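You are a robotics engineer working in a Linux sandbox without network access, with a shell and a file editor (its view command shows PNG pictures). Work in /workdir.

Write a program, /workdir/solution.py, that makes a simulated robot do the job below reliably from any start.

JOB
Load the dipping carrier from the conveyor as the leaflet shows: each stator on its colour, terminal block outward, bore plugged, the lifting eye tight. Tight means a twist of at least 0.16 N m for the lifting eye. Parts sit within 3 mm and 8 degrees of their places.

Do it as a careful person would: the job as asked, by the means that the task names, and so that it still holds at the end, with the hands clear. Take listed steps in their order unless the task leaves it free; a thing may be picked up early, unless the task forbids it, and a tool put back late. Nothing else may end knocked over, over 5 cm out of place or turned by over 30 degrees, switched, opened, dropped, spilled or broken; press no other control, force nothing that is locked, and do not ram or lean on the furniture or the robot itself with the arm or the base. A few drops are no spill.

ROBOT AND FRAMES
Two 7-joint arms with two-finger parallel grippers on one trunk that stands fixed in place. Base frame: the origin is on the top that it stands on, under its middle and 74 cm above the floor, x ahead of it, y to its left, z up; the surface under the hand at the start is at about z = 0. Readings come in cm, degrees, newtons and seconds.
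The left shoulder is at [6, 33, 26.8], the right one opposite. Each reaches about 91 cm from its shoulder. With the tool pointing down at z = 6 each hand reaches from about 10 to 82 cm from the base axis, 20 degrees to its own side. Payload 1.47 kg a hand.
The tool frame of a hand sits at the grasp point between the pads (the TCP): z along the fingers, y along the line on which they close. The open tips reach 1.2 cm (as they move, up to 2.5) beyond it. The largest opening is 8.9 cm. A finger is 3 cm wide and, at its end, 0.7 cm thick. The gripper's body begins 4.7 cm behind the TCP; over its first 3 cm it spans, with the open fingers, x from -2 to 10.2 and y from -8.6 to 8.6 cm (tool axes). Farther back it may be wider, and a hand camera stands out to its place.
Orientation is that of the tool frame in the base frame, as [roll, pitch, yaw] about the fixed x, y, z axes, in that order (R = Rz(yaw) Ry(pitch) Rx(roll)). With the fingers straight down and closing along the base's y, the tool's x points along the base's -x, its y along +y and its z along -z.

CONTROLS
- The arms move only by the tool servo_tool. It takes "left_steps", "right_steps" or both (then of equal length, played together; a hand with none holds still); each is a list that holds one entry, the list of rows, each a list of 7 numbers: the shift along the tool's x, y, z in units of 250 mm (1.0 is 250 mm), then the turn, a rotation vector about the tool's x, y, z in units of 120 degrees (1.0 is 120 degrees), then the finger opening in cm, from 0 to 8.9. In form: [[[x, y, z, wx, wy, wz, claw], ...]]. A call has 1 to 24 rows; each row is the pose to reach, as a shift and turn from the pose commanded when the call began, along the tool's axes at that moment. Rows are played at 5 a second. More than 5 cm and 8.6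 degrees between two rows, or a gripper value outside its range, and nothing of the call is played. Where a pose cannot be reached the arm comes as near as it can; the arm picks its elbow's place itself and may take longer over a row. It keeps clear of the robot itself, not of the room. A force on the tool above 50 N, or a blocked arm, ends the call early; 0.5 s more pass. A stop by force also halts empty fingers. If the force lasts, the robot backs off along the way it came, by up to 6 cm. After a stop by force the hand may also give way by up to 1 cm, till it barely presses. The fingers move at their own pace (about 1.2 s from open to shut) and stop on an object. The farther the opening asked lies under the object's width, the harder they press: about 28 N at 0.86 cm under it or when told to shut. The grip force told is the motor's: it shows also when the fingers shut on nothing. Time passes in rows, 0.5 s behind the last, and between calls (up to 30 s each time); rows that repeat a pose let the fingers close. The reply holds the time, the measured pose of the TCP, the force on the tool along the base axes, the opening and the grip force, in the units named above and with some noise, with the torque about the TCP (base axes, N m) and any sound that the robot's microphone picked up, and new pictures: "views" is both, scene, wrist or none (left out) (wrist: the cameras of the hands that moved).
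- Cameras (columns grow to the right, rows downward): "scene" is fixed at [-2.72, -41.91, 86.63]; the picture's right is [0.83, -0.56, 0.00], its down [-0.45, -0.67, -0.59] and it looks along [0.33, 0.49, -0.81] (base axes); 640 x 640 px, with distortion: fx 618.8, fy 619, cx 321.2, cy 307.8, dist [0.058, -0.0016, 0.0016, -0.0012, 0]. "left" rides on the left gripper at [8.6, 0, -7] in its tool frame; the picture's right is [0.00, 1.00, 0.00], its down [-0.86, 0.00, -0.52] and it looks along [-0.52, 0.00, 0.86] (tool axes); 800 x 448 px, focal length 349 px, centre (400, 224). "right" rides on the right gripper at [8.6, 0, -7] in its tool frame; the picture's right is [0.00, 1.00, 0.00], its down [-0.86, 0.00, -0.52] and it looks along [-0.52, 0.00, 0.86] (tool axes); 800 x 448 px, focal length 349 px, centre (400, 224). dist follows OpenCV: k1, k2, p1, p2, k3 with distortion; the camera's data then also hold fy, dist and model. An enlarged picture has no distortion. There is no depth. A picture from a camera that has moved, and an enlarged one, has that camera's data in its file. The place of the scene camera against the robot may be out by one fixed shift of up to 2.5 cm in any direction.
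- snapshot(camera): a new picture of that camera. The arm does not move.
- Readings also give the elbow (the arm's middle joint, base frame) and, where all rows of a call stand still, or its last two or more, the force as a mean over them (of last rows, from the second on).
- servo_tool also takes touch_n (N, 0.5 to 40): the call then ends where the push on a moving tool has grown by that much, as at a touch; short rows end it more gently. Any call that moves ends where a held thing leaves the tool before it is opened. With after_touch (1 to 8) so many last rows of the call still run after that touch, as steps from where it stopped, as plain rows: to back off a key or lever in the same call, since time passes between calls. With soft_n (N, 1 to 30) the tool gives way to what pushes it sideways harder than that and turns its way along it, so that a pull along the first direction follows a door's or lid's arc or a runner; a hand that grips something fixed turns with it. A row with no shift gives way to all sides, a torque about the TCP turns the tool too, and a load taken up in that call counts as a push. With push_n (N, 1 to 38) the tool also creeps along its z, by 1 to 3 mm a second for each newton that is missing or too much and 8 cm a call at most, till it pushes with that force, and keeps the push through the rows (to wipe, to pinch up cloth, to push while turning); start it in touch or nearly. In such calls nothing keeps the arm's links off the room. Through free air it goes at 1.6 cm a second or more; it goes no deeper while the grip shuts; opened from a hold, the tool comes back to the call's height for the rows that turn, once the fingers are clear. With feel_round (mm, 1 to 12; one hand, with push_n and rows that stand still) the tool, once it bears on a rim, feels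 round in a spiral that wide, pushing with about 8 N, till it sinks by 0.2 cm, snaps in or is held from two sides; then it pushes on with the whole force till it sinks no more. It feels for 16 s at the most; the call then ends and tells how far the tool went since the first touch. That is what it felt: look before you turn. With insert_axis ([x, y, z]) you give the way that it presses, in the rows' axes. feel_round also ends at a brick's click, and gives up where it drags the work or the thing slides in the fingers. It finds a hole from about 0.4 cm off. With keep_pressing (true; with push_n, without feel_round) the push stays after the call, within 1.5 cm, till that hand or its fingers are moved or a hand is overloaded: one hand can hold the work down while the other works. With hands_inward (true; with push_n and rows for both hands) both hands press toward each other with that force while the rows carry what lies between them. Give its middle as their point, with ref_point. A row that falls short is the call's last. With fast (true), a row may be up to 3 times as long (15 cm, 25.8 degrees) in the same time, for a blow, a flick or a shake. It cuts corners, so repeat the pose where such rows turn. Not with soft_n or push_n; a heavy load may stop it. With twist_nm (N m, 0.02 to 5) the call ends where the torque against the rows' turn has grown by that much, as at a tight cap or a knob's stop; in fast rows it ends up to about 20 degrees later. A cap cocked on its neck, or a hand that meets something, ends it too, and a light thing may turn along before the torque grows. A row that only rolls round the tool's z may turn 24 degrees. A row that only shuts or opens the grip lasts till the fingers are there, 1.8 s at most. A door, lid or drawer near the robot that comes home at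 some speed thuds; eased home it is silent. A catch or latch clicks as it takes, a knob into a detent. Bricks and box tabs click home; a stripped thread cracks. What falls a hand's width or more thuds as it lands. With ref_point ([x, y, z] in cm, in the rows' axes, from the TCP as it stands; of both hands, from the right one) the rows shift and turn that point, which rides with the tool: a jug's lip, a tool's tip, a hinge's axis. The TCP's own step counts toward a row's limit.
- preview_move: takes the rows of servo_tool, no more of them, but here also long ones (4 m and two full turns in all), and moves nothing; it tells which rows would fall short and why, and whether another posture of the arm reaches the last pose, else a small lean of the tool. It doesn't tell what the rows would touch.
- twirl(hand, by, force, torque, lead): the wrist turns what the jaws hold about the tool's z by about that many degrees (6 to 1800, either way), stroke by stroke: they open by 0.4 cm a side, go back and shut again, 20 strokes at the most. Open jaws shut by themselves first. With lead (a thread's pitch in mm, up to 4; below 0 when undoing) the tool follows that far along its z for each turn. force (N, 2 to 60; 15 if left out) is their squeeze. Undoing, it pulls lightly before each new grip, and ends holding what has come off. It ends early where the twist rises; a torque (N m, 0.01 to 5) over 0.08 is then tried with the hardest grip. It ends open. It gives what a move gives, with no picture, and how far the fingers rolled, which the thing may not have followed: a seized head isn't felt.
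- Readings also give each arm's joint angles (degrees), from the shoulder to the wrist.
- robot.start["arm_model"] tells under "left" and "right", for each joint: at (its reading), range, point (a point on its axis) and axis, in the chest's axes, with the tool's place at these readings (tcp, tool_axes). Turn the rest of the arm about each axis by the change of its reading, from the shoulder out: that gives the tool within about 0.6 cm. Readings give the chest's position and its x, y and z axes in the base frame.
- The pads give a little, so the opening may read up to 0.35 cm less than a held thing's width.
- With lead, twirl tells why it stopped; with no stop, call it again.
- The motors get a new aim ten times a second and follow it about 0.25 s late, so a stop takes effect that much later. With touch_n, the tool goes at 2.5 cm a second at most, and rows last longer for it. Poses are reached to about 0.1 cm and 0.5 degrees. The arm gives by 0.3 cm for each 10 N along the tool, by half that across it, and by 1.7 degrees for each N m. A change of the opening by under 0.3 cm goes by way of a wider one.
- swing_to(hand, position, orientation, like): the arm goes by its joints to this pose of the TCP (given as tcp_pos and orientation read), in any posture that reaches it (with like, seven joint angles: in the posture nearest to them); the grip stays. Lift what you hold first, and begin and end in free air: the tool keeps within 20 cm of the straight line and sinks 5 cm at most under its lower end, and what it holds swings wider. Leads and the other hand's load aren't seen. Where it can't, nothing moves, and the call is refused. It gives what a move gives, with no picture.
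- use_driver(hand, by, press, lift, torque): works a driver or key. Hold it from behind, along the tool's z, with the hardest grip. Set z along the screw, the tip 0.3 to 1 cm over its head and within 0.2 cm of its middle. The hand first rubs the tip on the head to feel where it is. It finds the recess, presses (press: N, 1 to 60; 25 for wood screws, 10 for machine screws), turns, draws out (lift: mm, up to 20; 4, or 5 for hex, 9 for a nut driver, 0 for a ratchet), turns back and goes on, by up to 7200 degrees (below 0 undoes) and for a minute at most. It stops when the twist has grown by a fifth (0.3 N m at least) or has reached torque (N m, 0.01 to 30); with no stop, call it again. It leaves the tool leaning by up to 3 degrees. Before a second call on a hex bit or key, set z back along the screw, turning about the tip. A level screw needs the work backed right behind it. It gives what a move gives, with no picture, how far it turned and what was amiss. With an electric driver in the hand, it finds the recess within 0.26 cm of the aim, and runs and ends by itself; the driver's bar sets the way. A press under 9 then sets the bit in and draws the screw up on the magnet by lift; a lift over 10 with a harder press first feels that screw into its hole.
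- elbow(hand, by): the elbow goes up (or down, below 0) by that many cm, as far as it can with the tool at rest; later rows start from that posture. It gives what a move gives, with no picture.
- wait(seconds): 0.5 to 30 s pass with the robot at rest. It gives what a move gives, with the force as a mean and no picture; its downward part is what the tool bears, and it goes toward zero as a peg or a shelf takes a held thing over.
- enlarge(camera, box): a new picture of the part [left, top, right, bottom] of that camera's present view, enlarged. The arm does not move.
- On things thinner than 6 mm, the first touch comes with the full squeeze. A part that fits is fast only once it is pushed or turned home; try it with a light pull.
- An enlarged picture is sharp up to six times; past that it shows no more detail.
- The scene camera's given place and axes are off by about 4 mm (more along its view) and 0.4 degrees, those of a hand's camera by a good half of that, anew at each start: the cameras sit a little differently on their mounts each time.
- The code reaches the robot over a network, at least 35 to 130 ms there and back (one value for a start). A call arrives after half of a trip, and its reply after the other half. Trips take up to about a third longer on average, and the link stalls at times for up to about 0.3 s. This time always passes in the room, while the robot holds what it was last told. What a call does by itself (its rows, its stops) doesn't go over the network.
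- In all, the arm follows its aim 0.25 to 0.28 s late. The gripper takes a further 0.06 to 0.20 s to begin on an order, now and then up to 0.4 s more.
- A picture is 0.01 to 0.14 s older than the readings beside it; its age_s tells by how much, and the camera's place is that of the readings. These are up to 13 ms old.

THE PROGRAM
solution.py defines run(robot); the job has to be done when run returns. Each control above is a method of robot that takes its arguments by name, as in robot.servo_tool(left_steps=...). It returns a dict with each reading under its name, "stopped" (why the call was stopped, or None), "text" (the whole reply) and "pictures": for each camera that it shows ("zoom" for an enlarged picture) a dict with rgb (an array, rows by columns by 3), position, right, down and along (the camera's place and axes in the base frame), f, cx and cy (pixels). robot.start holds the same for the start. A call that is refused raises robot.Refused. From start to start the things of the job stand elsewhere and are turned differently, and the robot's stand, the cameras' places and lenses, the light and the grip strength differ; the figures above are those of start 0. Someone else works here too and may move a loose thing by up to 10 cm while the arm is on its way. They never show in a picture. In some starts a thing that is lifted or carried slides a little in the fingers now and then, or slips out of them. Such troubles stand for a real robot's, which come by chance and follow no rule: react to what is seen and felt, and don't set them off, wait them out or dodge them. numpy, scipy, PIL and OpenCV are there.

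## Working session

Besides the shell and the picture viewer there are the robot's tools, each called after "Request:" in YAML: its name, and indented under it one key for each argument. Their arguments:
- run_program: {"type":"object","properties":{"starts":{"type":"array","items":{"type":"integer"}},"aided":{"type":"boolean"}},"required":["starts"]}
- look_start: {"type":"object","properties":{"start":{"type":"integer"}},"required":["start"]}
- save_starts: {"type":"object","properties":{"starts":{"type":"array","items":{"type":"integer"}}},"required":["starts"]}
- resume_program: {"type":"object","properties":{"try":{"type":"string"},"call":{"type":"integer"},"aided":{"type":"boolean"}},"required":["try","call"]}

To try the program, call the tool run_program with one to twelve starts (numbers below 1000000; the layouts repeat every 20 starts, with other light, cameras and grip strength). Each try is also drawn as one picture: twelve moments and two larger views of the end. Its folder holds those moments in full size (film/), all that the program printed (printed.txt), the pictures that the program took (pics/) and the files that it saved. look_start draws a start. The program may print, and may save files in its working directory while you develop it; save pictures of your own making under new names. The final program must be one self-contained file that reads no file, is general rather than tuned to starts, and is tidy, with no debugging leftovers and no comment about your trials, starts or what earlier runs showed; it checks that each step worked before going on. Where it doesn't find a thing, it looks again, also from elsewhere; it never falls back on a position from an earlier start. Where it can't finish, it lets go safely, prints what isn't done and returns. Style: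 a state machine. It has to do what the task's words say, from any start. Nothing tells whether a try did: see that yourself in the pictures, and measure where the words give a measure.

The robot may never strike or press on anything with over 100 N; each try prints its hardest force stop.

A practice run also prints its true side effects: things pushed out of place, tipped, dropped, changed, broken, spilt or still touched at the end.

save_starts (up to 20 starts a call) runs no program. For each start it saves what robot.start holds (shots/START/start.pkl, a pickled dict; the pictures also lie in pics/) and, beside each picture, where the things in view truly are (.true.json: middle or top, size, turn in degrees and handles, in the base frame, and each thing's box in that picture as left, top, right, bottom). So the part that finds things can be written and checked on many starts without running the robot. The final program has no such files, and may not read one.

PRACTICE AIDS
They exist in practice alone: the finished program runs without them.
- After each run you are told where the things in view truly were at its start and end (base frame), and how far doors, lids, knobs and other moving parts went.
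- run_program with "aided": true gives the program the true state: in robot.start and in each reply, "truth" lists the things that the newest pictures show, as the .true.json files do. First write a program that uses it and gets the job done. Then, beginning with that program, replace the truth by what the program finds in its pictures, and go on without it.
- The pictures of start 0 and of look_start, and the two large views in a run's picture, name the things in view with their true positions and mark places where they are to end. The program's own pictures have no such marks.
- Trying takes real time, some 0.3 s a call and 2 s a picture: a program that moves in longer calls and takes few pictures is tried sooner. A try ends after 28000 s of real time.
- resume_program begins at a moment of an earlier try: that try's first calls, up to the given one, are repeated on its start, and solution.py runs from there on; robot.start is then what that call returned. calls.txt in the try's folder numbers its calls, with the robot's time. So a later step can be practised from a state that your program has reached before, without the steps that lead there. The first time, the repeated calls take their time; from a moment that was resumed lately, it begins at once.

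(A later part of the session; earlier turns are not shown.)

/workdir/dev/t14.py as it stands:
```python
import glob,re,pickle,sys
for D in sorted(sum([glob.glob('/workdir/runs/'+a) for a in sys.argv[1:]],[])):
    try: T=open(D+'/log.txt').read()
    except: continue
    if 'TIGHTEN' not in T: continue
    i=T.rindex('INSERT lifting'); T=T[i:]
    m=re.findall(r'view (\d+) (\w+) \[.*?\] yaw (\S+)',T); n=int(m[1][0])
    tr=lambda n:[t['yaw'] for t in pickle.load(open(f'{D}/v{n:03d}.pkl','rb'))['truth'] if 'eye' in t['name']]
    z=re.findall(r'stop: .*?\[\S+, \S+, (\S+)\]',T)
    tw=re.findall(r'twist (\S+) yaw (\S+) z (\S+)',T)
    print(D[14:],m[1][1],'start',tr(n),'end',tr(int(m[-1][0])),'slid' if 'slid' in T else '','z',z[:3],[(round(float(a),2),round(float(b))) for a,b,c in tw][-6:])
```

Request:
run_program:
  starts: [0,1,2,3,4,5,6,7,8,9,10,17]
  aided: true

```text
start 0: the program ran to its end; ended at 660 s after 337 calls; force stops 0; side effects: none; picture: runs/027_start0/film.png
truly, at the start (base frame, cm): blue-banded stator middle [25.0, 16.5, 9.4], turned 90.0 degrees; red-banded stator middle [25.0, 25.4, 9.4], turned -90.0 degrees; green-banded stator middle [25.0, 34.2, 9.4], turned 0.0 degrees; yellow-banded stator middle [25.0, 43.1, 9.4], turned -180.0 degrees; masking plug middle [23.3, -32.2, 3.6], turned -44.0 degrees; masking plug middle [5.9, -21.4, 3.6], turned -134.0 degrees; masking plug middle [20.1, -24.7, 3.6], turned 164.0 degrees; masking plug middle [32.9, -22.6, 3.6], turned 112.0 degrees; lifting eye middle [12.5, -20.6, 2.8], turned -109.0 degrees; leaflet middle [51.1, -6.1, 13.3], turned -95.0 degrees; small pallet middle [25.0, 16.5, 6.8], turned -90.0 degrees; small pallet middle [25.0, 25.4, 6.8], turned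 -90.0 degrees; dipping carrier middle [23.0, -5.0, 5.0], turned -90.0 degrees; small pallet middle [25.0, 34.2, 6.8], turned -90.0 degrees
truly, at the end (base frame, cm): blue-banded stator middle [27.7, -10.2, 3.8], turned -46.0 degrees; red-banded stator middle [18.2, -0.5, 3.8], turned 135.0 degrees; green-banded stator middle [27.7, -0.6, 3.8], turned 44.0 degrees; yellow-banded stator middle [18.2, -10.1, 3.8], turned -135.0 degrees; masking plug middle [18.2, -10.1, 4.3], turned 3.0 degrees; masking plug middle [27.8, -10.2, 4.3], turned -84.0 degrees; masking plug middle [27.7, -0.7, 4.3], turned -178.0 degrees; masking plug middle [18.2, -0.5, 4.3], turned -139.0 degrees; lifting eye middle [22.9, -5.4, 11.6], turned -102.0 degrees; small pallet middle [25.0, 43.1, 6.8], turned -90.0 degrees; small pallet middle [25.0, 34.2, 6.8], turned -90.0 degrees; small pallet middle [25.0, 25.4, 6.8], turned -90.0 degrees
The carrier is loaded.

start 1: the program ran to its end; ended at 590 s after 312 calls; force stops 0; side effects: none; picture: runs/027_start1/film.png
truly, at the start (base frame, cm): blue-banded stator middle [25.0, 26.5, 9.4], turned 90.0 degrees; red-banded stator middle [25.0, 35.4, 9.4], turned -90.0 degrees; green-banded stator middle [25.0, 44.2, 9.4], turned 0.0 degrees; yellow-banded stator middle [25.0, 53.1, 9.4], turned -180.0 degrees; masking plug middle [23.9, -16.0, 3.6], turned 150.0 degrees; masking plug middle [28.4, -9.7, 3.6], turned -179.0 degrees; masking plug middle [24.1, -29.4, 3.6], turned -5.0 degrees; masking plug middle [13.1, -14.7, 3.6], turned 53.0 degrees; lifting eye middle [35.9, -25.6, 2.8], turned -174.0 degrees; leaflet middle [50.7, 4.5, 13.3], turned -86.0 degrees; small pallet middle [25.0, 26.5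, 6.8], turned -90.0 degrees; small pallet middle [25.0, 35.4, 6.8], turned -90.0 degrees; dipping carrier middle [23.0, 5.0, 5.0], turned -90.0 degrees; small pallet middle [25.0, 44.2, 6.8], turned -90.0 degrees; small pallet middle [25.0, 53.1, 6.8], turned -90.0 degrees
truly, at the end (base frame, cm): blue-banded stator middle [27.7, 0.1, 3.8], turned -45.0 degrees; red-banded stator middle [18.2, 9.7, 3.8], turned 135.0 degrees; green-banded stator middle [27.8, 9.7, 3.8], turned 45.0 degrees; yellow-banded stator middle [18.3, 0.2, 3.8], turned -135.0 degrees; masking plug middle [27.8, 9.7, 4.3], turned 151.0 degrees; masking plug middle [18.2, 9.7, 4.3], turned -99.0 degrees; masking plug middle [18.3, 0.2, 4.3], turned 32.0 degrees; masking plug middle [27.8, 0.0, 4.3], turned 122.0 degrees; lifting eye middle [23.0, 5.0, 11.6], turned -87.0 degrees; small pallet middle [24.9, 53.0, 6.8], turned -90.0 degrees; small pallet middle [24.9, 44.2, 6.8], turned -90.0 degrees; small pallet middle [25.0, 35.4, 6.8], turned -90.0 degrees; small pallet middle [25.0, 26.5, 6.8], turned -90.0 degrees
The red stator has slid in the fingers.
The carrier is loaded.

start 2: the program ran to its end; ended at 648 s after 333 calls; force stops 0; side effects: none; picture: runs/027_start2/film.png
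truly, at the start (base frame, cm): blue-banded stator middle [30.0, 36.5, 9.4], turned 90.0 degrees; red-banded stator middle [30.0, 45.3, 9.4], turned -90.0 degrees; green-banded stator middle [30.0, 54.2, 9.4], turned 0.0 degrees; yellow-banded stator middle [30.0, 63.1, 9.4], turned 180.0 degrees; masking plug middle [7.1, -14.3, 3.6], turned -34.0 degrees; masking plug middle [36.4, -1.6, 3.6], turned -115.0 degrees; lifting eye middle [18.9, -24.2, 2.8], turned -176.0 degrees; leaflet middle [54.2, 8.1, 13.3], turned -86.0 degrees; small pallet middle [30.0, 54.2, 6.8], turned -90.0 degrees; small pallet middle [30.0, 45.3, 6.8], turned -90.0 degrees; small pallet middle [30.0, 63.1, 6.8], turned -90.0 degrees; small pallet middle [30.0, 36.5, 6.8], turned -90.0 degrees; dipping carrier middle [28.0, 15.0, 5.0], turned -90.0 degrees
truly, at the end (base frame, cm): blue-banded stator middle [32.7, 10.0, 3.8], turned -45.0 degrees; red-banded stator middle [23.2, 19.5, 3.8], turned 135.0 degrees; green-banded stator middle [32.8, 19.5, 3.8], turned 45.0 degrees; yellow-banded stator middle [23.1, 9.9, 3.8], turned -134.0 degrees; masking plug middle [32.8, 19.5, 4.3], turned -2.0 degrees; masking plug middle [32.7, 10.0, 4.3], turned 33.0 degrees; masking plug middle [23.2, 19.5, 4.3], turned -118.0 degrees; lifting eye middle [27.9, 14.8, 11.6], turned -90.0 degrees; small pallet middle [30.0, 54.1, 6.8], turned -90.0 degrees; small pallet middle [30.0, 45.3, 6.8], turned -90.0 degrees; small pallet middle [29.9, 63.0, 6.8], turned -90.0 degrees; small pallet middle [30.0, 36.5, 6.8], turned -90.0 degrees
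The carrier is loaded.

start 3: the program ran to its end; ended at 1006 s after 404 calls; force stops 0; side effects: none; picture: runs/027_start3/film.png
truly, at the start (base frame, cm): blue-banded stator middle [30.0, 16.5, 9.4], turned 90.0 degrees; red-banded stator middle [30.0, 25.4, 9.4], turned -90.0 degrees; green-banded stator middle [30.0, 34.2, 9.4], turned 0.0 degrees; yellow-banded stator middle [30.0, 43.1, 9.4], turned -180.0 degrees; masking plug middle [27.0, -25.2, 3.6], turned -162.0 degrees; masking plug middle [37.2, -22.2, 3.6], turned 39.0 degrees; masking plug middle [47.9, -37.0, 3.6], turned 116.0 degrees; lifting eye middle [27.8, -49.0, 2.8], turned 112.0 degrees; leaflet middle [53.5, -5.2, 13.3], turned -90.0 degrees; small pallet middle [30.0, 16.5, 6.8], turned -90.0 degrees; dipping carrier middle [28.0, -5.0, 5.0], turned -90.0 degrees; small pallet middle [30.0, 25.4, 6.8], turned -90.0 degrees; small pallet middle [30.0, 34.2, 6.8], turned -90.0 degrees
truly, at the end (base frame, cm): blue-banded stator middle [32.7, -9.7, 3.8], turned -45.0 degrees; red-banded stator middle [23.1, -0.3, 3.8], turned 135.0 degrees; green-banded stator middle [32.8, -0.1, 3.8], turned 45.0 degrees; yellow-banded stator middle [23.3, -9.8, 3.8], turned -135.0 degrees; masking plug middle [-1.2, -33.9, 1.4], turned 33.0 degrees; masking plug middle [23.1, -0.3, 4.3], turned 158.0 degrees; masking plug middle [47.9, -37.0, 3.6], turned 116.0 degrees; masking plug middle [20.0, -38.2, 3.6], turned -32.0 degrees; lifting eye middle [27.8, -49.0, 2.8], turned 112.0 degrees; small pallet middle [29.9, 43.0, 6.8], turned -90.0 degrees; small pallet middle [29.9, 34.2, 6.8], turned -90.0 degrees; small pallet middle [29.9, 25.4, 6.8], turned -90.0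 degrees
carry: the blue stator has left the fingers
carry: the plug has left the fingers
The plug is nowhere in sight.
The plug is nowhere in sight.
Not done: the blue bore is not plugged; the green bore is not plugged; the yellow bore is not plugged; the lifting eye is not tight.

start 4: the program ran to its end; ended at 737 s after 402 calls; force stops 0; side effects: none; picture: runs/027_start4/film.png
truly, at the start (base frame, cm): blue-banded stator middle [25.0, 26.5, 9.4], turned 90.0 degrees; red-banded stator middle [25.0, 35.4, 9.4], turned -90.0 degrees; green-banded stator middle [25.0, 44.2, 9.4], turned 0.0 degrees; yellow-banded stator middle [25.0, 53.1, 9.4], turned -180.0 degrees; masking plug middle [27.9, -25.1, 3.6], turned -173.0 degrees; masking plug middle [40.6, -8.9, 3.6], turned 14.0 degrees; masking plug middle [35.2, -16.0, 3.6], turned 119.0 degrees; masking plug middle [13.8, -15.7, 3.6], turned 79.0 degrees; lifting eye middle [1.0, -16.3, 2.8], turned 22.0 degrees; leaflet middle [52.8, 17.8, 13.3], turned -98.0 degrees; small pallet middle [25.0, 26.5, 6.8], turned -90.0 degrees; small pallet middle [25.0, 35.4, 6.8], turned -90.0 degrees; dipping carrier middle [23.0, 5.0, 5.0], turned -90.0 degrees; small pallet middle [25.0, 44.2, 6.8], turned -90.0 degrees; small pallet middle [25.0, 53.1, 6.8], turned -90.0 degrees
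truly, at the end (base frame, cm): blue-banded stator middle [27.8, 0.2, 3.8], turned -45.0 degrees; red-banded stator middle [18.1, 9.9, 3.8], turned 135.0 degrees; green-banded stator middle [27.8, 9.7, 3.8], turned 45.0 degrees; yellow-banded stator middle [18.3, 0.2, 3.8], turned -135.0 degrees; masking plug middle [27.8, 0.2, 4.3], turned -62.0 degrees; masking plug middle [18.3, 0.1, 4.3], turned -16.0 degrees; masking plug middle [18.1, 9.9, 4.3], turned -142.0 degrees; masking plug middle [27.7, 9.7, 4.3], turned 57.0 degrees; lifting eye middle [23.0, 5.0, 11.6], turned 90.0 degrees; small pallet middle [24.9, 53.0, 6.8], turned -90.0 degrees; small pallet middle [24.9, 44.2, 6.8], turned -90.0 degrees; small pallet middle [25.0, 35.4, 6.8], turned -90.0 degrees; small pallet middle [24.9, 26.5, 6.8], turned -90.0 degrees
The blue stator has slid in the fingers.
carry: the plug has left the fingers
pick: the right arm has fallen short
The carrier is loaded.

start 5: the program ran to its end; ended at 582 s after 313 calls; force stops 0; side effects: none; picture: runs/027_start5/film.png
truly, at the start (base frame, cm): blue-banded stator middle [30.0, 16.5, 9.4], turned 90.0 degrees; red-banded stator middle [30.0, 25.3, 9.4], turned -90.0 degrees; green-banded stator middle [30.0, 34.2, 9.4], turned 0.0 degrees; yellow-banded stator middle [30.0, 43.1, 9.4], turned 180.0 degrees; masking plug middle [34.5, -27.0, 3.6], turned -37.0 degrees; masking plug middle [20.0, -24.2, 3.6], turned 142.0 degrees; masking plug middle [11.1, 7.5, 3.6], turned -39.0 degrees; masking plug middle [26.2, -38.4, 3.6], turned 162.0 degrees; lifting eye middle [25.9, -24.5, 2.8], turned -59.0 degrees; small pallet middle [30.0, 16.5, 6.8], turned -90.0 degrees; small pallet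 middle [30.0, 25.3, 6.8], turned -90.0 degrees; small pallet middle [30.0, 34.2, 6.8], turned -90.0 degrees; leaflet middle [56.6, -9.5, 13.3], turned -91.0 degrees; dipping carrier middle [28.0, -5.0, 5.0], turned -90.0 degrees; small pallet middle [30.0, 43.1, 6.8], turned -90.0 degrees
truly, at the end (base frame, cm): blue-banded stator middle [32.5, -10.0, 3.8], turned -45.0 degrees; red-banded stator middle [22.9, -0.4, 3.8], turned 135.0 degrees; green-banded stator middle [32.6, -0.4, 3.8], turned 45.0 degrees; yellow-banded stator middle [22.8, -10.0, 3.8], turned -136.0 degrees; masking plug middle [22.8, -0.4, 4.3], turned 80.0 degrees; masking plug middle [32.5, -0.4, 4.3], turned 149.0 degrees; masking plug middle [32.5, -10.0, 4.3], turned -156.0 degrees; masking plug middle [22.8, -10.0, 4.3], turned -138.0 degrees; lifting eye middle [27.7, -5.2, 11.6], turned 79.0 degrees; small pallet middle [30.0, 43.0, 6.8], turned -90.0 degrees; small pallet middle [30.0, 34.2, 6.8], turned -90.0 degrees; small pallet middle [30.0, 25.4, 6.8], turned -90.0 degrees
The blue stator has slid in the fingers.
The yellow stator has slid in the fingers.
The carrier is loaded.

start 6: the program ran to its end; ended at 761 s after 417 calls; force stops 0; side effects: none; picture: runs/027_start6/film.png
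truly, at the start (base frame, cm): blue-banded stator middle [30.0, 16.5, 9.4], turned 90.0 degrees; red-banded stator middle [30.0, 25.4, 9.4], turned -90.0 degrees; green-banded stator middle [30.0, 34.2, 9.4], turned 0.0 degrees; yellow-banded stator middle [30.0, 43.1, 9.4], turned -180.0 degrees; masking plug middle [20.9, -33.1, 3.6], turned -25.0 degrees; masking plug middle [23.2, -24.1, 3.6], turned 87.0 degrees; masking plug middle [32.8, -21.7, 3.6], turned -8.0 degrees; masking plug middle [34.7, -30.0, 3.6], turned -133.0 degrees; lifting eye middle [9.3, -21.1, 2.8], turned 49.0 degrees; leaflet middle [53.4, 0.9, 13.3], turned -89.0 degrees; small pallet middle [30.0, 16.5, 6.8], turned -90.0 degrees; small pallet middle [30.0, 25.4, 6.8], turned -90.0 degrees; dipping carrier middle [28.0, -5.0, 5.0], turned -90.0 degrees; small pallet middle [30.0, 34.2, 6.8], turned -90.0 degrees
truly, at the end (base frame, cm): blue-banded stator middle [32.8, -9.8, 3.8], turned -46.0 degrees; red-banded stator middle [23.1, -0.2, 3.8], turned 135.0 degrees; green-banded stator middle [32.8, -0.1, 3.8], turned 45.0 degrees; yellow-banded stator middle [23.3, -9.8, 3.8], turned -135.0 degrees; masking plug middle [32.8, -9.8, 4.3], turned -65.0 degrees; masking plug middle [32.8, -0.1, 4.3], turned 107.0 degrees; masking plug middle [23.2, -0.2, 4.3], turned 105.0 degrees; masking plug middle [23.3, -9.8, 4.3], turned -93.0 degrees; lifting eye middle [28.0, -5.0, 11.6], turned 93.0 degrees; small pallet middle [30.0, 34.2, 6.8], turned -90.0 degrees; small pallet middle [30.0, 25.4, 6.8], turned -90.0 degrees
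The lifting eye has slid in the fingers.
The lifting eye has not gone in.
The lifting eye has slid in the fingers.
The lifting eye has not gone in.
The lifting eye has slid in the fingers.
The lifting eye has not gone in.
The carrier is loaded.

start 7: the program ran to its end; ended at 650 s after 333 calls; force stops 0; side effects: none; picture: runs/027_start7/film.png
truly, at the start (base frame, cm): blue-banded stator middle [25.0, 21.5, 9.4], turned 90.0 degrees; red-banded stator middle [25.0, 30.4, 9.4], turned -90.0 degrees; green-banded stator middle [25.0, 39.2, 9.4], turned 0.0 degrees; yellow-banded stator middle [25.0, 48.1, 9.4], turned -180.0 degrees; masking plug middle [4.3, -21.1, 3.6], turned -75.0 degrees; masking plug middle [17.5, -15.1, 3.6], turned -105.0 degrees; masking plug middle [5.7, -12.4, 3.6], turned -143.0 degrees; masking plug middle [25.2, -29.7, 3.6], turned 113.0 degrees; lifting eye middle [21.4, -21.8, 2.8], turned -117.0 degrees; leaflet middle [51.3, -6.4, 13.3], turned -77.0 degrees; small pallet middle [25.0, 21.5, 6.8], turned -90.0 degrees; small pallet middle [25.0, 30.4, 6.8], turned -90.0 degrees; small pallet middle [25.0, 39.2, 6.8], turned -90.0 degrees; dipping carrier middle [23.0, 0.0, 5.0], turned -90.0 degrees; small pallet middle [25.0, 48.1, 6.8], turned -90.0 degrees
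truly, at the end (base frame, cm): blue-banded stator middle [27.6, -5.2, 3.8], turned -45.0 degrees; red-banded stator middle [18.0, 4.5, 3.8], turned 135.0 degrees; green-banded stator middle [27.6, 4.5, 3.8], turned 45.0 degrees; yellow-banded stator middle [18.0, -5.1, 3.8], turned -136.0 degrees; masking plug middle [18.0, 4.5, 4.3], turned -18.0 degrees; masking plug middle [27.6, 4.5, 4.3], turned -116.0 degrees; masking plug middle [27.5, -5.2, 4.3], turned -62.0 degrees; masking plug middle [18.0, -5.2, 4.3], turned 141.0 degrees; lifting eye middle [22.7, -0.3, 11.6], turned -103.0 degrees; small pallet middle [24.9, 48.0, 6.8], turned -90.0 degrees; small pallet middle [24.9, 39.2, 6.8], turned -90.0 degrees; small pallet middle [25.0, 30.3, 6.8], turned -90.0 degrees; small pallet middle [25.0, 21.5, 6.8], turned -90.0 degrees
The carrier is loaded.

start 8: the program ran to its end; ended at 610 s after 330 calls; force stops 0; side effects: none; picture: runs/027_start8/film.png
truly, at the start (base frame, cm): blue-banded stator middle [35.0, 21.5, 9.4], turned 90.0 degrees; red-banded stator middle [35.0, 30.4, 9.4], turned -90.0 degrees; green-banded stator middle [35.0, 39.2, 9.4], turned 0.0 degrees; yellow-banded stator middle [35.0, 48.1, 9.4], turned -180.0 degrees; masking plug middle [34.8, -19.1, 3.6], turned -20.0 degrees; masking plug middle [26.3, -16.6, 3.6], turned -149.0 degrees; masking plug middle [18.0, -30.8, 3.6], turned 126.0 degrees; masking plug middle [18.8, -15.0, 3.6], turned 104.0 degrees; lifting eye middle [35.7, -30.1, 2.8], turned 1.0 degrees; small pallet middle [35.0, 21.5, 6.8], turned -90.0 degrees; small pallet middle [35.0, 30.4, 6.8], turned -90.0 degrees; dipping carrier middle [33.0, 0.0, 5.0], turned -90.0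 degrees; small pallet middle [35.0, 39.2, 6.8], turned -90.0 degrees; leaflet middle [64.4, 3.1, 13.3], turned -89.0 degrees; small pallet middle [35.0, 48.1, 6.8], turned -90.0 degrees
truly, at the end (base frame, cm): blue-banded stator middle [37.9, -4.7, 3.8], turned -45.0 degrees; red-banded stator middle [28.3, 4.9, 3.8], turned 135.0 degrees; green-banded stator middle [37.9, 4.8, 3.8], turned 45.0 degrees; yellow-banded stator middle [28.1, -4.8, 3.8], turned -135.0 degrees; masking plug middle [28.3, 4.9, 4.3], turned 85.0 degrees; masking plug middle [37.9, 4.8, 4.3], turned -149.0 degrees; masking plug middle [28.1, -4.8, 4.3], turned 167.0 degrees; masking plug middle [37.9, -4.8, 4.3], turned -3.0 degrees; lifting eye middle [33.0, 0.0, 11.6], turned 93.0 degrees; small pallet middle [35.0, 48.0, 6.8], turned -90.0 degrees; small pallet middle [35.0, 39.2, 6.8], turned -90.0 degrees; small pallet middle [35.0, 30.4, 6.8], turned -90.0 degrees; small pallet middle [34.9, 21.5, 6.8], turned -90.0 degrees
The red stator has slid in the fingers.
carry: the green stator has left the fingers
The carrier is loaded.

start 9: the program ran to its end; ended at 643 s after 334 calls; force stops 0; side effects: none; picture: runs/027_start9/film.png
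truly, at the start (base frame, cm): blue-banded stator middle [30.0, 16.5, 9.4], turned 90.0 degrees; red-banded stator middle [30.0, 25.4, 9.4], turned -90.0 degrees; green-banded stator middle [30.0, 34.2, 9.4], turned 0.0 degrees; yellow-banded stator middle [30.0, 43.1, 9.4], turned -180.0 degrees; masking plug middle [24.0, -26.4, 3.6], turned -25.0 degrees; masking plug middle [38.8, -46.2, 3.6], turned 49.0 degrees; masking plug middle [26.2, -35.9, 3.6], turned -2.0 degrees; masking plug middle [44.9, -23.2, 3.6], turned -168.0 degrees; lifting eye middle [3.1, -10.7, 2.8], turned 135.0 degrees; small pallet middle [30.0, 16.5, 6.8], turned -90.0 degrees; small pallet middle [30.0, 25.4, 6.8], turned -90.0 degrees; leaflet middle [59.4, -3.6, 13.3], turned -87.0 degrees; dipping carrier middle [28.0, -5.0, 5.0], turned -90.0 degrees; small pallet middle [30.0, 34.2, 6.8], turned -90.0 degrees; small pallet middle [30.0, 43.1, 6.8], turned -90.0 degrees
truly, at the end (base frame, cm): blue-banded stator middle [32.7, -10.0, 3.8], turned -45.0 degrees; red-banded stator middle [23.1, -0.4, 3.8], turned 135.0 degrees; green-banded stator middle [32.6, -0.4, 3.8], turned 45.0 degrees; yellow-banded stator middle [23.1, -10.0, 3.8], turned -136.0 degrees; masking plug middle [32.5, -0.4, 4.3], turned 7.0 degrees; masking plug middle [23.1, -10.0, 4.3], turned 110.0 degrees; masking plug middle [32.7, -10.0, 4.3], turned -36.0 degrees; masking plug middle [23.1, -0.4, 4.3], turned -53.0 degrees; lifting eye middle [27.8, -5.2, 11.6], turned -87.0 degrees; small pallet middle [29.9, 43.0, 6.8], turned -90.0 degrees; small pallet middle [30.0, 34.2, 6.8], turned -90.0 degrees; small pallet middle [30.0, 25.4, 6.8], turned -90.0 degrees
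The carrier is loaded.

start 10: the program ran to its end; ended at 576 s after 306 calls; force stops 0; side effects: none; picture: runs/027_start10/film.png
truly, at the start (base frame, cm): blue-banded stator middle [35.0, 21.5, 9.4], turned 90.0 degrees; red-banded stator middle [35.0, 30.3, 9.4], turned -90.0 degrees; green-banded stator middle [35.0, 39.2, 9.4], turned 0.0 degrees; yellow-banded stator middle [35.0, 48.1, 9.4], turned 180.0 degrees; masking plug middle [18.2, -28.8, 3.6], turned -105.0 degrees; masking plug middle [13.4, -15.5, 3.6], turned -45.0 degrees; masking plug middle [36.8, -34.7, 3.6], turned -16.0 degrees; masking plug middle [32.9, -18.9, 3.6], turned -103.0 degrees; lifting eye middle [46.2, -23.9, 2.8], turned -120.0 degrees; small pallet middle [35.0, 21.5, 6.8], turned -90.0 degrees; leaflet middle [56.5, 11.5, 13.3], turned -92.0 degrees; dipping carrier middle [33.0, 0.0, 5.0], turned -90.0 degrees; small pallet middle [35.0, 30.3, 6.8], turned -90.0 degrees; small pallet middle [35.0, 39.2, 6.8], turned -90.0 degrees
truly, at the end (base frame, cm): blue-banded stator middle [37.8, -4.9, 3.8], turned -45.0 degrees; red-banded stator middle [28.1, 4.8, 3.8], turned 134.0 degrees; green-banded stator middle [37.9, 4.9, 3.8], turned 45.0 degrees; yellow-banded stator middle [28.1, -4.9, 3.8], turned -134.0 degrees; masking plug middle [28.1, 4.8, 4.3], turned 14.0 degrees; masking plug middle [37.8, -5.0, 4.3], turned -151.0 degrees; masking plug middle [28.1, -4.9, 4.3], turned 40.0 degrees; masking plug middle [37.9, 4.9, 4.3], turned -83.0 degrees; lifting eye middle [33.0, 0.0, 11.6], turned -90.0 degrees; small pallet middle [35.0, 48.0, 6.8], turned -90.0 degrees; small pallet middle [35.0, 39.2, 6.8], turned -90.0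 degrees; small pallet middle [35.0, 30.4, 6.8], turned -90.0 degrees; small pallet middle [35.0, 21.5, 6.8], turned -90.0 degrees
The yellow stator has slid in the fingers.
The carrier is loaded.

start 17: the program ran to its end; ended at 672 s after 369 calls; force stops 0; side effects: none; picture: runs/027_start17/film.png
truly, at the start (base frame, cm): blue-banded stator middle [35.0, 31.5, 9.4], turned 90.0 degrees; red-banded stator middle [35.0, 40.4, 9.4], turned -90.0 degrees; green-banded stator middle [35.0, 49.2, 9.4], turned 0.0 degrees; yellow-banded stator middle [35.0, 58.1, 9.4], turned -180.0 degrees; masking plug middle [31.4, -15.5, 3.6], turned 9.0 degrees; masking plug middle [56.2, -18.7, 3.6], turned 57.0 degrees; masking plug middle [13.3, -16.6, 3.6], turned -82.0 degrees; masking plug middle [19.1, -22.9, 3.6], turned -20.0 degrees; lifting eye middle [38.6, -7.2, 2.8], turned -59.0 degrees; small pallet middle [35.0, 40.4, 6.8], turned -90.0 degrees; small pallet middle [35.0, 31.5, 6.8], turned -90.0 degrees; small pallet middle [35.0, 49.2, 6.8], turned -90.0 degrees; dipping carrier middle [33.0, 10.0, 5.0], turned -90.0 degrees; small pallet middle [35.0, 58.1, 6.8], turned -90.0 degrees; leaflet middle [58.3, 16.2, 13.3], turned -93.0 degrees
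truly, at the end (base frame, cm): blue-banded stator middle [37.8, 5.1, 3.8], turned -45.0 degrees; red-banded stator middle [28.2, 14.8, 3.8], turned 136.0 degrees; green-banded stator middle [37.7, 14.8, 3.8], turned 45.0 degrees; yellow-banded stator middle [28.2, 5.2, 3.8], turned -135.0 degrees; masking plug middle [37.8, 14.8, 4.3], turned 23.0 degrees; masking plug middle [28.2, 5.2, 4.3], turned 82.0 degrees; masking plug middle [37.8, 5.1, 4.3], turned 74.0 degrees; lifting eye middle [33.0, 10.0, 11.6], turned -86.0 degrees; small pallet middle [35.0, 58.0, 6.8], turned -90.0 degrees; small pallet middle [35.0, 49.2, 6.8], turned -90.0 degrees; small pallet middle [34.9, 40.4, 6.8], turned -90.0 degrees; small pallet middle [34.9, 31.5, 6.8], turned -90.0 degrees
carry: the blue stator has left the fingers
set_aside: the blue stator has left the fingers
The carrier is loaded.
```

```bash
cd /workdir && python3 dev/t14.py '027*'; for s in 0 7 5; do echo == $s; awk '/INSERT lifting/{f=1} /INSPECT lifting/{f=0} f' runs/027_start$s/log.txt | cut -c1-330 | head -40; done
```

```text
027_start0 right start [-94.0] end [-102.0]  z ['13.64', '13.57', '13.2'] [(0.19, 84), (0.2, 81), (0.26, 78)]
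027_start1 right start [-94.0] end [-87.0]  z ['14.06', '13.63', '13.57'] [(0.21, 99), (0.21, 96), (0.25, 93)]
027_start10 right start [-94.0] end [-90.0]  z ['13.6', '13.59', '13.55'] [(0.21, 96), (0.23, 94), (0.29, 90)]
027_start17 right start [-94.0] end [-86.0]  z ['13.97', '13.58', '13.53'] [(0.19, 99), (0.21, 97), (0.28, 94)]
027_start2 right start [-94.0] end [-90.0]  z ['13.59', '13.51', '13.13'] [(0.23, 96), (0.23, 92), (0.29, 90)]
027_start4 right start [86.0] end [90.0]  z ['14.2', '13.7', '13.65'] [(0.21, 96), (0.24, 93), (0.26, 90)]
027_start5 right start [86.0] end [79.0]  z ['13.63', '13.65', '13.57'] [(0.19, 85), (0.24, 82), (0.25, 79)]
027_start6 right start [86.0] end [93.0]  z ['14.03', '13.59', '13.52'] [(0.23, 96), (0.26, 93)]
027_start7 right start [-94.0] end [-103.0]  z ['13.59', '13.53', '13.02'] [(0.19, 83), (0.23, 80), (0.26, 77)]
027_start8 right start [86.0] end [93.0]  z ['13.66', '13.65', '13.59'] [(0.22, 96), (0.26, 93)]
027_start9 right start [-94.0] end [-87.0]  z ['13.74', '13.72', '13.67'] [(0.18, 98), (0.23, 96), (0.25, 93)]
== 0
[251 t474 cpu48] INSERT lifting eye None
    view 56 right [22.9  -5.16 17.7 ] yaw 86 lean 0 J [ 49 -25   9 150   4  55 -31]
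    hold v56 lifting eye w0.88 used [0. 0. 0.] [-0.  0. -0.] TRUE shift [ 0.03 -0.01 -0.08] yaw -180 tilt 0 (exp 0)
    ok carrier (23.00,-4.95,0.00) yaw 0.0 tilt 0.0 c0.66 e0.89 s0.5 | err [-0.    0.05 -0.05] yaw -90.0 tilt 0
    view 57 right [22.92 -4.94 14.56] yaw 86 lean 0 J [ 49 -21  10 152   4  49 -30]
    hold v57 lifting eye w0.88 used [0. 0. 0.] [-0.  0. -0.] TRUE shift [ 0.01 -0.03 -0.02] yaw -180 tilt 0 (exp 0)
    ok carrier (23.00,-4.95,0.00) yaw 0.0 tilt 0.0 c0.75 e0.91 s0.5 | err [-0.    0.05 -0.05] yaw -90.0 tilt 0
      stop: stopped in row 4 (right hand): touch [23.0, -5.01, 13.64] [0.0, -1.2, 0.0]
[256 t480 cpu48] START_THREAD lifting eye None
      FEEL None ["right joints allow a turn about the tool's z of: [250.0, -190.0]", 'the right tool went since the first touch: [-0.11, -0.32, 0.0]'] [22.9, -5.34, 13.61]
      stop: stopped in row 4 (right hand): touch [22.92, -5.29, 13.57] [2.0, 2.9, -0.7]
[260 t505 cpu48] RUN_DOWN lifting eye None
      stop: stopped in row 3 (right hand): the torque grew by the amount asked [22.89, -5.45, 13.2] [0.8, 0.2, 0.5]
[306 t614 cpu49] TIGHTEN lifting eye None
      twist 0.190 yaw 84.0 z 13.20 [ 0.1  0.1 -1.3]
      twist 0.200 yaw 81.3 z 13.20 [-0.1  0.6 -0.2]
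      twist 0.260 yaw 78.1 z 13.20 [ 0.4 -0.5 -0.1]
== 7
[247 t466 cpu56] INSERT lifting eye None
    view 58 right [23.02  0.07 17.68] yaw 86 lean 0 J [104 -19 -40 141 -15  56 -11]
    hold v58 lifting eye w0.91 used [0. 0. 0.] [ 0. -0.  0.] TRUE shift [-0.06 -0.   -0.06] yaw -180 tilt 0 (exp 0)
    ok carrier (23.05,0.05,0.00) yaw -0.0 tilt 0.0 c0.77 e0.89 s0.6 | err [ 0.04  0.05 -0.05] yaw -90.0 tilt 0
    view 59 right [23.08  0.19 14.48] yaw 86 lean 0 J [106 -16 -42 144 -14  49 -12]
    hold v59 lifting eye w0.91 used [0. 0. 0.] [ 0. -0.  0.] TRUE shift [-0.09  0.03 -0.06] yaw 180 tilt 0 (exp 0)
    ok carrier (23.03,0.03,0.00) yaw -0.0 tilt 0.0 c0.76 e0.90 s0.5 | err [ 0.02  0.03 -0.05] yaw -90.0 tilt 0
      stop: stopped in row 4 (right hand): touch [23.01, 0.14, 13.59] [-0.2, -0.6, 0.1]
[252 t472 cpu57] START_THREAD lifting eye None
      FEEL None ["right joints allow a turn about the tool's z of: [200.0, -200.0]", 'the right tool went since the first touch: [-0.29, -0.38, 0.01]', 'head pan, tilt: [11.5, 68.8]'] [22.73, -0.25, 13.6]
      stop: stopped in row 3 (right hand): touch [22.77, -0.42, 13.53] [0.8, -3.5, -0.2]
[256 t497 cpu57] RUN_DOWN lifting eye None
      stop: stopped in row 3 (right hand): the torque grew by the amount asked [22.74, -0.37, 13.02] [-0.7, 0.8, -0.4]
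[302 t604 cpu57] TIGHTEN lifting eye None
      twist 0.190 yaw 82.7 z 13.02 [ 0.8 -2.8  1.8]
      twist 0.230 yaw 79.8 z 13.02 [ 1.1 -2.1  1.1]
      twist 0.260 yaw 77.0 z 13.02 [ 0.3 -0.2 -0.9]
== 5
[227 t406 cpu42] INSERT lifting eye None
    view 52 right [27.97 -5.02 17.71] yaw 86 lean 0 J [ 45 -19   6 145   2  54 -36]
    hold v52 lifting eye w0.86 used [0. 0. 0.] [0. 0. 0.] TRUE shift [-0.04  0.02 -0.09] yaw -180 tilt 0 (exp 0)
    ok carrier (28.02,-5.00,0.00) yaw 0.0 tilt 0.0 c0.68 e0.87 s0.5 | err [ 0.02 -0.   -0.05] yaw -90.0 tilt 0
    view 53 right [27.95 -5.16 14.63] yaw 86 lean 0 J [ 45 -16   7 148   2  48 -36]
    hold v53 lifting eye w0.86 used [0. 0. 0.] [0. 0. 0.] TRUE shift [ 0.    0.04 -0.07] yaw -180 tilt 0 (exp 0)
    ok carrier (28.00,-4.96,0.00) yaw -0.0 tilt 0.0 c0.78 e0.90 s0.5 | err [-0.    0.04 -0.05] yaw -90.0 tilt 0
      stop: stopped in row 4 (right hand): touch [27.97, -5.04, 13.63] [0.3, -1.2, -0.4]
[232 t412 cpu43] START_THREAD lifting eye None
      FEEL stopped in row 3 (right hand): it sank and bears again, or is held from two sides; the commanded pose is now the measured one ["right joints allow a turn about the tool's z of: [260.0, -180.0]", 'the right tool went since the first touch: [-0.37, -0.29, 0.02]', 'stopped in row 3 (right hand): it sank and bears again, 
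      stop: stopped in row 3 (right hand): it sank and bears again, or is held from two sides [27.61, -5.32, 13.65] [-0.1, -0.1, 0.4]
      stop: stopped in row 2 (right hand): touch [27.7, -5.15, 13.57] [2.3, 4.2, -1.4]
[236 t435 cpu43] RUN_DOWN lifting eye None
      stop: stopped in row 3 (right hand): the torque grew by the amount asked [27.69, -5.3, 13.17] [-0.1, 0.0, -0.9]
[282 t538 cpu43] TIGHTEN lifting eye None
      twist 0.190 yaw 84.7 z 13.17 [ 0.3 -0.7 -0.1]
      twist 0.240 yaw 81.5 z 13.17 [0.6 0.  0.8]
      twist 0.250 yaw 78.7 z 13.17 [ 1.9  1.8 -3.3]
```

```bash
cd /workdir && awk '/APPROACH lifting/{f=1} /INSPECT lifting/{f=0} f' runs/027_start6/log.txt | cut -c1-220 | head -110
```

```text
[214 t372 cpu41] APPROACH lifting eye None
      preview: right hand would fall short: row 7, 8, 9, 10 (row 7: joint 2, 4 at its end (1 is at the shoulder); short by 0.9 cm and 3.0 degrees; another posture of the arm reaches the last pose)
    view 51 right [ 10.24 -20.12  10.35] yaw 49 lean 20 J [ 43 -49  23 173  21  75  -2]
    ok lifting eye (9.37,-21.09,0.00) yaw -131.0 tilt 0.0 c0.74 e0.79 s1.0 | err [ 0.08  0.02 -0.07] yaw 49.0 tilt 0
[218 t382 cpu42] PICK lifting eye None
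    grasp right purpose 1 cost 0.96 width 0.9 open 2.8 pitch -20 lean 20 wrist -27 mid [ 1.33 -0.   -0.91] roll 0.00
[222 t390 cpu42] SET_ASIDE lifting eye None
      stop: stopped in row 13 (right hand): touch [34.01, -30.63, 4.58] [-0.7, -0.2, 0.9]
    view 52 right [ 33.98 -32.37  15.95] yaw -110 lean 8 J [-13 -36   9 161  16  54  96]
    view 53 right [ 36.29 -30.64  15.78] yaw 4 lean 8 J [  8 -21  -3 149  -1  60   1]
    view 54 right [ 33.84 -29.23  15.91] yaw 119 lean 8 J [ 27 -37 -14 161 -20  55 -92]
    ok lifting eye (34.66,-30.77,0.00) yaw -14.6 tilt 0.0 c0.80 e0.73 s3.0 | err [ 0.05  0.03 -0.07] yaw -15.0 tilt 0
[236 t415 cpu44] APPROACH lifting eye None
    view 55 right [ 34.68 -30.7   10.31] yaw -15 lean 0 J [  1 -24   4 163   2  41  18]
    ok lifting eye (34.64,-30.71,0.00) yaw -14.8 tilt 0.0 c0.77 e0.84 s1.0 | err [ 0.03  0.09 -0.07] yaw -15.0 tilt 0
[239 t423 cpu44] PICK lifting eye None
    grasp right purpose 0 cost 0.01 width 0.9 open 2.8 pitch 0 lean 0 wrist -19 mid [-0.01 -0.   -0.87] roll 0.00
[243 t430 cpu44] CARRY lifting eye None
[246 t436 cpu44] INSERT lifting eye None
    view 56 right [28.03 -5.14 17.62] yaw 86 lean 0 J [ 40 -19  11 145   4  54 -38]
The lifting eye has slid in the fingers.
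    hold v56 lifting eye w0.88 used [ 0.   -0.    1.18] [-0. -0.  0.] TRUE shift [-0.   -0.03 -0.  ] yaw -0 tilt 0 (exp 0)
    ok carrier (27.97,-4.99,0.00) yaw 0.1 tilt 0.0 c0.77 e0.89 s0.5 | err [-0.03  0.01 -0.05] yaw -90.0 tilt 0
    view 57 right [28.07 -5.04 15.91] yaw 86 lean 0 J [ 40 -17  12 146   4  51 -38]
    hold v57 lifting eye w0.88 used [0. 0. 0.] [ 0. -0.  0.] TRUE shift [-0.    0.03 -1.2 ] yaw 0 tilt 0 (exp 0)
    ok carrier (27.98,-4.98,0.00) yaw 0.1 tilt 0.0 c0.74 e0.91 s0.5 | err [-0.03  0.02 -0.05] yaw -90.0 tilt 0
The lifting eye has not gone in.
[252 t443 cpu45] SET_ASIDE lifting eye None
    view 58 right [ 42.52 -31.8   15.11] yaw 114 lean 8 J [ 18 -16 -12 147 -15  47 -98]
    view 59 right [ 44.98 -33.31  14.9 ] yaw -0 lean 8 J [  8  -3  -8 133  -1  58   1]
    view 60 right [ 42.55 -35.    14.97] yaw -116 lean 8 J [ -1 -16  -6 148   8  45 104]
    ok lifting eye (43.27,-33.37,0.00) yaw 19.3 tilt 0.0 c0.77 e0.78 s3.0 | err [ 0.06  0.02 -0.07] yaw 19.0 tilt 0
[267 t470 cpu47] APPROACH lifting eye None
    view 61 right [ 43.27 -33.33  10.35] yaw 19 lean 0 J [ 13  -7 -14 147  -3  40 -18]
    ok lifting eye (43.21,-33.34,0.00) yaw 19.7 tilt 0.0 c0.77 e0.87 s1.0 | err [-0.    0.05 -0.07] yaw 19.0 tilt 0
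[270 t477 cpu47] PICK lifting eye None
    grasp right purpose 0 cost 0.02 width 0.9 open 2.8 pitch 0 lean 0 wrist 20 mid [-0.01 -0.   -0.87] roll 0.00
[274 t484 cpu47] CARRY lifting eye None
[277 t491 cpu48] INSERT lifting eye None
    view 62 right [27.85 -4.94 17.71] yaw 86 lean 0 J [ 44 -19   8 144   3  54 -36]
    hold v62 lifting eye w0.89 used [0. 0. 0.] [ 0. -0.  0.] TRUE shift [ 0.   -0.05 -0.04] yaw -0 tilt 0 (exp 0)
    ok carrier (27.96,-5.00,0.00) yaw 0.1 tilt 0.0 c0.74 e0.89 s0.6 | err [-0.04 -0.   -0.05] yaw -90.0 tilt 0
    view 63 right [27.79 -5.   14.56] yaw 86 lean 0 J [ 44 -16   8 148   3  48 -36]
The lifting eye has slid in the fingers.
    hold v63 lifting eye w0.89 used [-0.   -0.    1.09] [-0. -0.  0.] TRUE shift [-0.03  0.01 -0.09] yaw -0 tilt 0 (exp 0)
    ok carrier (27.98,-5.00,0.00) yaw 0.1 tilt 0.0 c0.79 e0.91 s0.5 | err [-0.02  0.   -0.05] yaw -90.0 tilt 0
The lifting eye has not gone in.
[283 t498 cpu49] SET_ASIDE lifting eye None
    view 64 right [ 42.51 -31.97  15.01] yaw 114 lean 8 J [ 24 -16 -19 147 -18  47 -96]
    view 65 right [ 44.94 -33.51  15.04] yaw -1 lean 8 J [ 14  -3 -14 133  -1  58   1]
    view 66 right [ 42.4  -35.13  14.94] yaw -116 lean 8 J [  1 -16  -8 148   8  45 104]
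    ok lifting eye (43.21,-33.50,0.00) yaw 19.2 tilt 0.0 c0.77 e0.77 s3.0 | err [-0.   -0.   -0.07] yaw 19.0 tilt 0
[298 t525 cpu51] APPROACH lifting eye None
    view 67 right [ 43.21 -33.49  10.41] yaw 19 lean 0 J [ 18  -7 -19 147  -3  40 -18]
    ok lifting eye (43.17,-33.48,0.00) yaw 19.6 tilt 0.0 c0.79 e0.86 s1.0 | err [-0.04  0.02 -0.07] yaw 19.0 tilt 0
[301 t532 cpu51] PICK lifting eye None
    grasp right purpose 0 cost 0.02 width 0.9 open 2.8 pitch 0 lean 0 wrist 20 mid [-0.01 -0.   -0.87] roll 0.00
[305 t540 cpu51] CARRY lifting eye None
[308 t546 cpu51] INSERT lifting eye None
    view 68 right [27.89 -5.08 17.79] yaw 86 lean 0 J [ 49 -19   3 145   1  54 -35]
    hold v68 lifting eye w0.86 used [0. 0. 0.] [-0. -0. -0.] TRUE shift [ 0.04  0.   -0.01] yaw -0 tilt 0 (exp 0)
    ok carrier (27.98,-4.97,0.00) yaw 0.1 tilt 0.0 c0.74 e0.89 s0.6 | err [-0.02  0.03 -0.05] yaw -90.0 tilt 0
    view 69 right [28.04 -5.14 14.6 ] yaw 86 lean 0 J [ 48 -16   3 147   1  48 -35]
The lifting eye has slid in the fingers.
    hold v69 lifting eye w0.86 used [ 0.   -0.    1.17] [ 0. -0. -0.] TRUE shift [-0.   -0.05 -0.  ] yaw -0 tilt 0 (exp 0)
    ok carrier (27.99,-4.98,0.00) yaw 0.1 tilt 0.0 c0.76 e0.90 s0.5 | err [-0.01  0.02 -0.05] yaw -90.0 tilt 0
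The lifting eye has not gone in.
[314 t554 cpu52] SET_ASIDE lifting eye None
    view 70 right [ 42.55 -31.73  14.93] yaw 114 lean 8 J [ 30 -17 -24 147 -20  47 -95]
    view 71 right [ 44.92 -33.51  14.79] yaw -0 lean 8 J [ 19  -3 -19 133  -1  58   1]
    view 72 right [ 42.48 -34.98  14.92] yaw -116 lean 8 J [  8 -16 -15 148   5  45 106]
    ok lifting eye (43.26,-33.45,0.00) yaw 19.1 tilt 0.0 c0.77 e0.76 s3.0 | err [ 0.04 -0.05 -0.07] yaw 19.0 tilt 0
[329 t581 cpu54] APPROACH lifting eye None
    view 73 right [ 43.25 -33.51  10.38] yaw 19 lean 0 J [ 22  -7 -23 147  -4  40 -17]
    ok lifting eye (43.18,-33.41,0.00) yaw 19.4 tilt 0.0 c0.80 e0.83 s1.0 | err [-0.03 -0.02 -0.07] yaw 19.0 tilt 0
[332 t588 cpu55] PICK lifting eye None
    grasp right purpose 0 cost 0.02 width 0.9 open 2.8 pitch 0 lean 0 wrist 20 mid [-0.01 -0.   -0.87] roll 0.00
[336 t596 cpu55] CARRY lifting eye None
[339 t602 cpu55] INSERT lifting eye None
    view 74 right [27.94 -4.93 17.75] yaw 86 lean 0 J [ 53 -19  -1 145  -1  54 -34]
    hold v74 lifting eye w0.88 used [0. 0. 0.] [0. 0. 0.] TRUE shift [ 0.03 -0.04 -0.01] yaw -0 tilt 0 (exp 0)
    ok carrier (27.97,-4.99,0.00) yaw 0.1 tilt 0.0 c0.74 e0.88 s0.6 | err [-0.03  0.01 -0.05] yaw -90.0 tilt 0
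    view 75 right [27.95 -5.01 14.6 ] yaw 86 lean 0 J [ 53 -15  -1 147   0  48 -34]
    hold v75 lifting eye w0.88 used [0. 0. 0.] [0. 0. 0.] TRUE shift [ 0.01 -0.05 -0.06] yaw -0 tilt 0 (exp 0)
    ok carrier (27.97,-4.96,0.00) yaw 0.1 tilt 0.0 c0.75 e0.91 s0.5 | err [-0.03  0.04 -0.05] yaw -90.0 tilt 0
      stop: stopped in row 4 (right hand): touch [28.04, -4.88, 14.03] [0.0, 0.1, -0.3]
[344 t608 cpu56] START_THREAD lifting eye None
      FEEL stopped in row 3 (right hand): it sank and bears again, or is held from two sides; the commanded pose is now the measured one ["right joints allow a turn about the tool's z of: [250.0, -150.0]", 'the right too
      stop: stopped in row 3 (right hand): it sank and bears again, or is held from two sides [27.99, -4.94, 13.59] [0.8, -0.7, 1.0]
      stop: stopped in row 4 (right hand): touch [28.01, -5.04, 13.52] [0.5, 0.0, -0.4]
[348 t621 cpu56] RUN_DOWN lifting eye None
      stop: stopped in row 11 (right hand): the torque grew by the amount asked [28.0, -5.01, 13.06] [-1.0, -1.4, 0.0]
[389 t717 cpu56] TIGHTEN lifting eye None
      twist 0.230 yaw 96.2 z 13.03 [-0.9 -4.6  0.9]
      twist 0.260 yaw 93.1 z 13.03 [-0.1 -0.1 -0.7]
```

```bash
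cd /workdir && grep -n "plug has left" runs/027_start3/log.txt; awk '/APPROACH plug/{n++} n>=2' runs/027_start3/log.txt | cut -c1-200 | head -60
```

```text
161:carry: the plug has left the fingers
[207 t373 cpu47] APPROACH plug green
    view 47 right [ 27.03 -25.38  13.96] yaw 19 lean 0 J [ 16 -49   4 170   4  58  -2]
    ok plug (26.99,-25.24,0.00) yaw 33.8 tilt 0.0 c0.93 e0.79 s1.0 | err [-0.01 -0.04 -0.02] yaw -162.0 tilt 0
[210 t379 cpu48] PICK plug green
    grasp right purpose 0 cost 0.01 width 1.6 open 3.5 pitch -0 lean 0 wrist -1 mid [-0.01  0.    1.82] roll 0.00
[214 t386 cpu48] CARRY plug green
      stop: stopped in row 12 (right hand): the held thing left the tool [30.19, -11.1, 17.92] [0.5, -0.6, 0.5]
       heard: thud
    LOSE plug (30.24,-11.11,10.02) yaw 53.5 tilt 0.3 | err [  7.13 -10.8    9.3 ] yaw 158.0 tilt 0
carry: the plug has left the fingers
[216 t390 cpu48] RECOVER plug green
[219 t393 cpu48] SEARCH plug green
    LOSE plug None 
    view 48 right [ 32.53 -18.72  26.54] yaw -73 lean 8 J [  0 -38  18 142  19  76  82]
    view 49 right [36.04 -5.8  26.48] yaw 42 lean 8 J [ 20  -7  21 117   3  78  -2]
    view 50 right [22.92 -8.1  26.56] yaw 157 lean 8 J [  46  -37   12  143   -1   72 -100]
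    view 51 right [ 30.03 -50.16  33.09] yaw -10 lean 22 J [-23 -56 -14 148  -3  67 -22]
    view 52 right [ 37.84 -27.95  32.88] yaw -0 lean 22 J [-10 -52  15 147  12  62  -2]
    view 53 right [ 21.93 -15.08  32.86] yaw 25 lean 15 J [ 11 -69  22 147  22  85  -2]
    view 54 right [30.05 -5.88 32.97] yaw 50 lean 25 J [ 15 -48  24 144  28  59 -24]
    view 55 right [ 48.16 -30.18  33.04] yaw -0 lean 25 J [-18 -32  18 136  12  49  -6]
    view 56 right [ 45.89 -54.15  32.85] yaw -20 lean 25 J [-32 -24   2 132   6  47 -13]
    view 57 right [ 13.9  -59.95  33.15] yaw -80 lean 15 J [-64 -53  -5 145  -7  73  14]
    view 58 right [14.01 -8.11 32.94] yaw 80 lean 10 J [ 18 -64  27 141  32  92 -44]
    view 59 left [ 22.32 -11.57  26.48] yaw -176 lean 8 J [   6   -4   66  114   -4   66 -103]
    view 60 left [ 33.96 -17.9   26.42] yaw -61 lean 8 J [ 36  35  40  69 -20  91  11]
    view 61 left [34.8  -4.73 26.51] yaw 54 lean 8 J [ 22  -2  27 114   9  67  99]
    view 62 left [29.95 49.86 32.86] yaw 10 lean 22 J [  1 -64 -27 148 -23  71  -3]
    view 63 left [37.89 27.97 32.82] yaw 0 lean 22 J [ 16 -50  -3 147  -8  61  16]
    view 64 left [21.84 15.11 32.8 ] yaw -25 lean 15 J [ 35 -63  11 148   6  80  16]
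    view 65 left [30.08  5.97 32.98] yaw -50 lean 25 J [ 42 -43   5 145   6  53  -6]
    view 66 left [48.08 30.03 33.05] yaw -0 lean 25 J [ 12 -30  -6 137  -7  48  10]
    view 67 left [46.   54.13 33.09] yaw 20 lean 25 J [  0 -26 -25 132 -11  48   0]
    view 68 left [14.   59.72 33.11] yaw 80 lean 15 J [-38 -58 -20 144 -25  79  32]
    view 69 left [14.02  7.88 33.02] yaw -80 lean 10 J [ 44 -55  16 142  17  82 -27]
    ok plug (32.86,-0.05,6.58) yaw 48.5 tilt 178.0 c0.41 e0.58 s2.2 | err [ 9.65  0.18 -1.3 ] yaw 158.0 tilt 0
    view 70 left [30.58 -0.67 16.9 ] yaw -166 lean 8 J [  50   -8    7  136   -9   49 -104]
    view 71 left [34.14 -1.75 16.98] yaw -51 lean 8 J [ 45   6   6 119  -1  64   0]
    view 72 left [33.77  1.82 16.91] yaw 64 lean 8 J [ 39  -7   6 136  11  50 102]
    NO plug (28.63,0.91,2.32) yaw 36.7 tilt 88.2 c0.49 e0.16 s1.8 | err [ 7.66 -1.66 -1.86] yaw 158.0 tilt 0
    LOSE plug (32.86,-0.05,6.58) yaw 51.1 tilt 178.0 | err [ 9.65  0.18 -1.3 ] yaw 158.0 tilt 0
The plug is nowhere in sight.
[301 t683 cpu284] SEARCH plug green
    LOSE plug None 
    view 73 left [36.06  7.17 26.64] yaw 64 lean 8 J [ 38 -17  -2 128   8  67  98]
    view 74 left [37.7  -6.17 26.54] yaw -51 lean 8 J [46 12  6 94 -1 82  1]
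    view 75 left [25.14 -2.01 26.43] yaw -166 lean 8 J [ 57 -16   8 128  -6  66 -99]
    view 76 left [30.08 50.06 33.01] yaw 10 lean 22 J [-16 -58 -18 148  -9  67 -16]
    view 77 left [37.83 27.93 32.82] yaw 0 lean 22 J [ -2 -50  10 147   6  61   4]
    view 78 left [21.89 15.08 32.87] yaw -25 lean 15 J [ 19 -66  19 148  16  82   4]
    view 79 left [29.98  6.19 33.08] yaw -50 lean 25 J [ 25 -46  17 145  20  56 -18]
    ok plug (32.93,0.12,9.71) yaw 73.8 tilt 176.8 c0.41 e0.64 s1.5 | err [9.7  0.26 1.84] yaw 158.0 tilt 0
    view 80 left [30.59 -0.63 20.12] yaw -166 lean 8 J [  43  -10   14  133   -6   54 -106]
    view 81 left [34.28 -1.84 20.14] yaw -51 lean 8 J [ 36   4  15 116  -1  69   1]
    view 82 left [33.79  1.91 20.06] yaw 64 lean 8 J [ 30 -10  15 133  12  55 101]
    NO plug (33.94,-1.52,8.95) yaw 83.0 tilt 145.2 c0.14 e0.38 s2.5 | err [9.31 0.12 1.72] yaw 158.0 tilt 0
    LOSE plug (32.93,0.12,9.71) yaw 51.1 tilt 176.8 | err [9.7  0.26 1.84] yaw 158.0 tilt 0
    view 83 left [47.91 30.12 33.05] yaw -0 lean 25 J [ 23 -32 -15 137 -15  50  15]
    view 84 left [45.93 54.14 33.06] yaw 20 lean 25 J [ 11 -29 -34 131 -19  49   6]
    view 85 left [14.   59.78 33.04] yaw 80 lean 15 J [-30 -60 -24 144 -29  82  37]
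```

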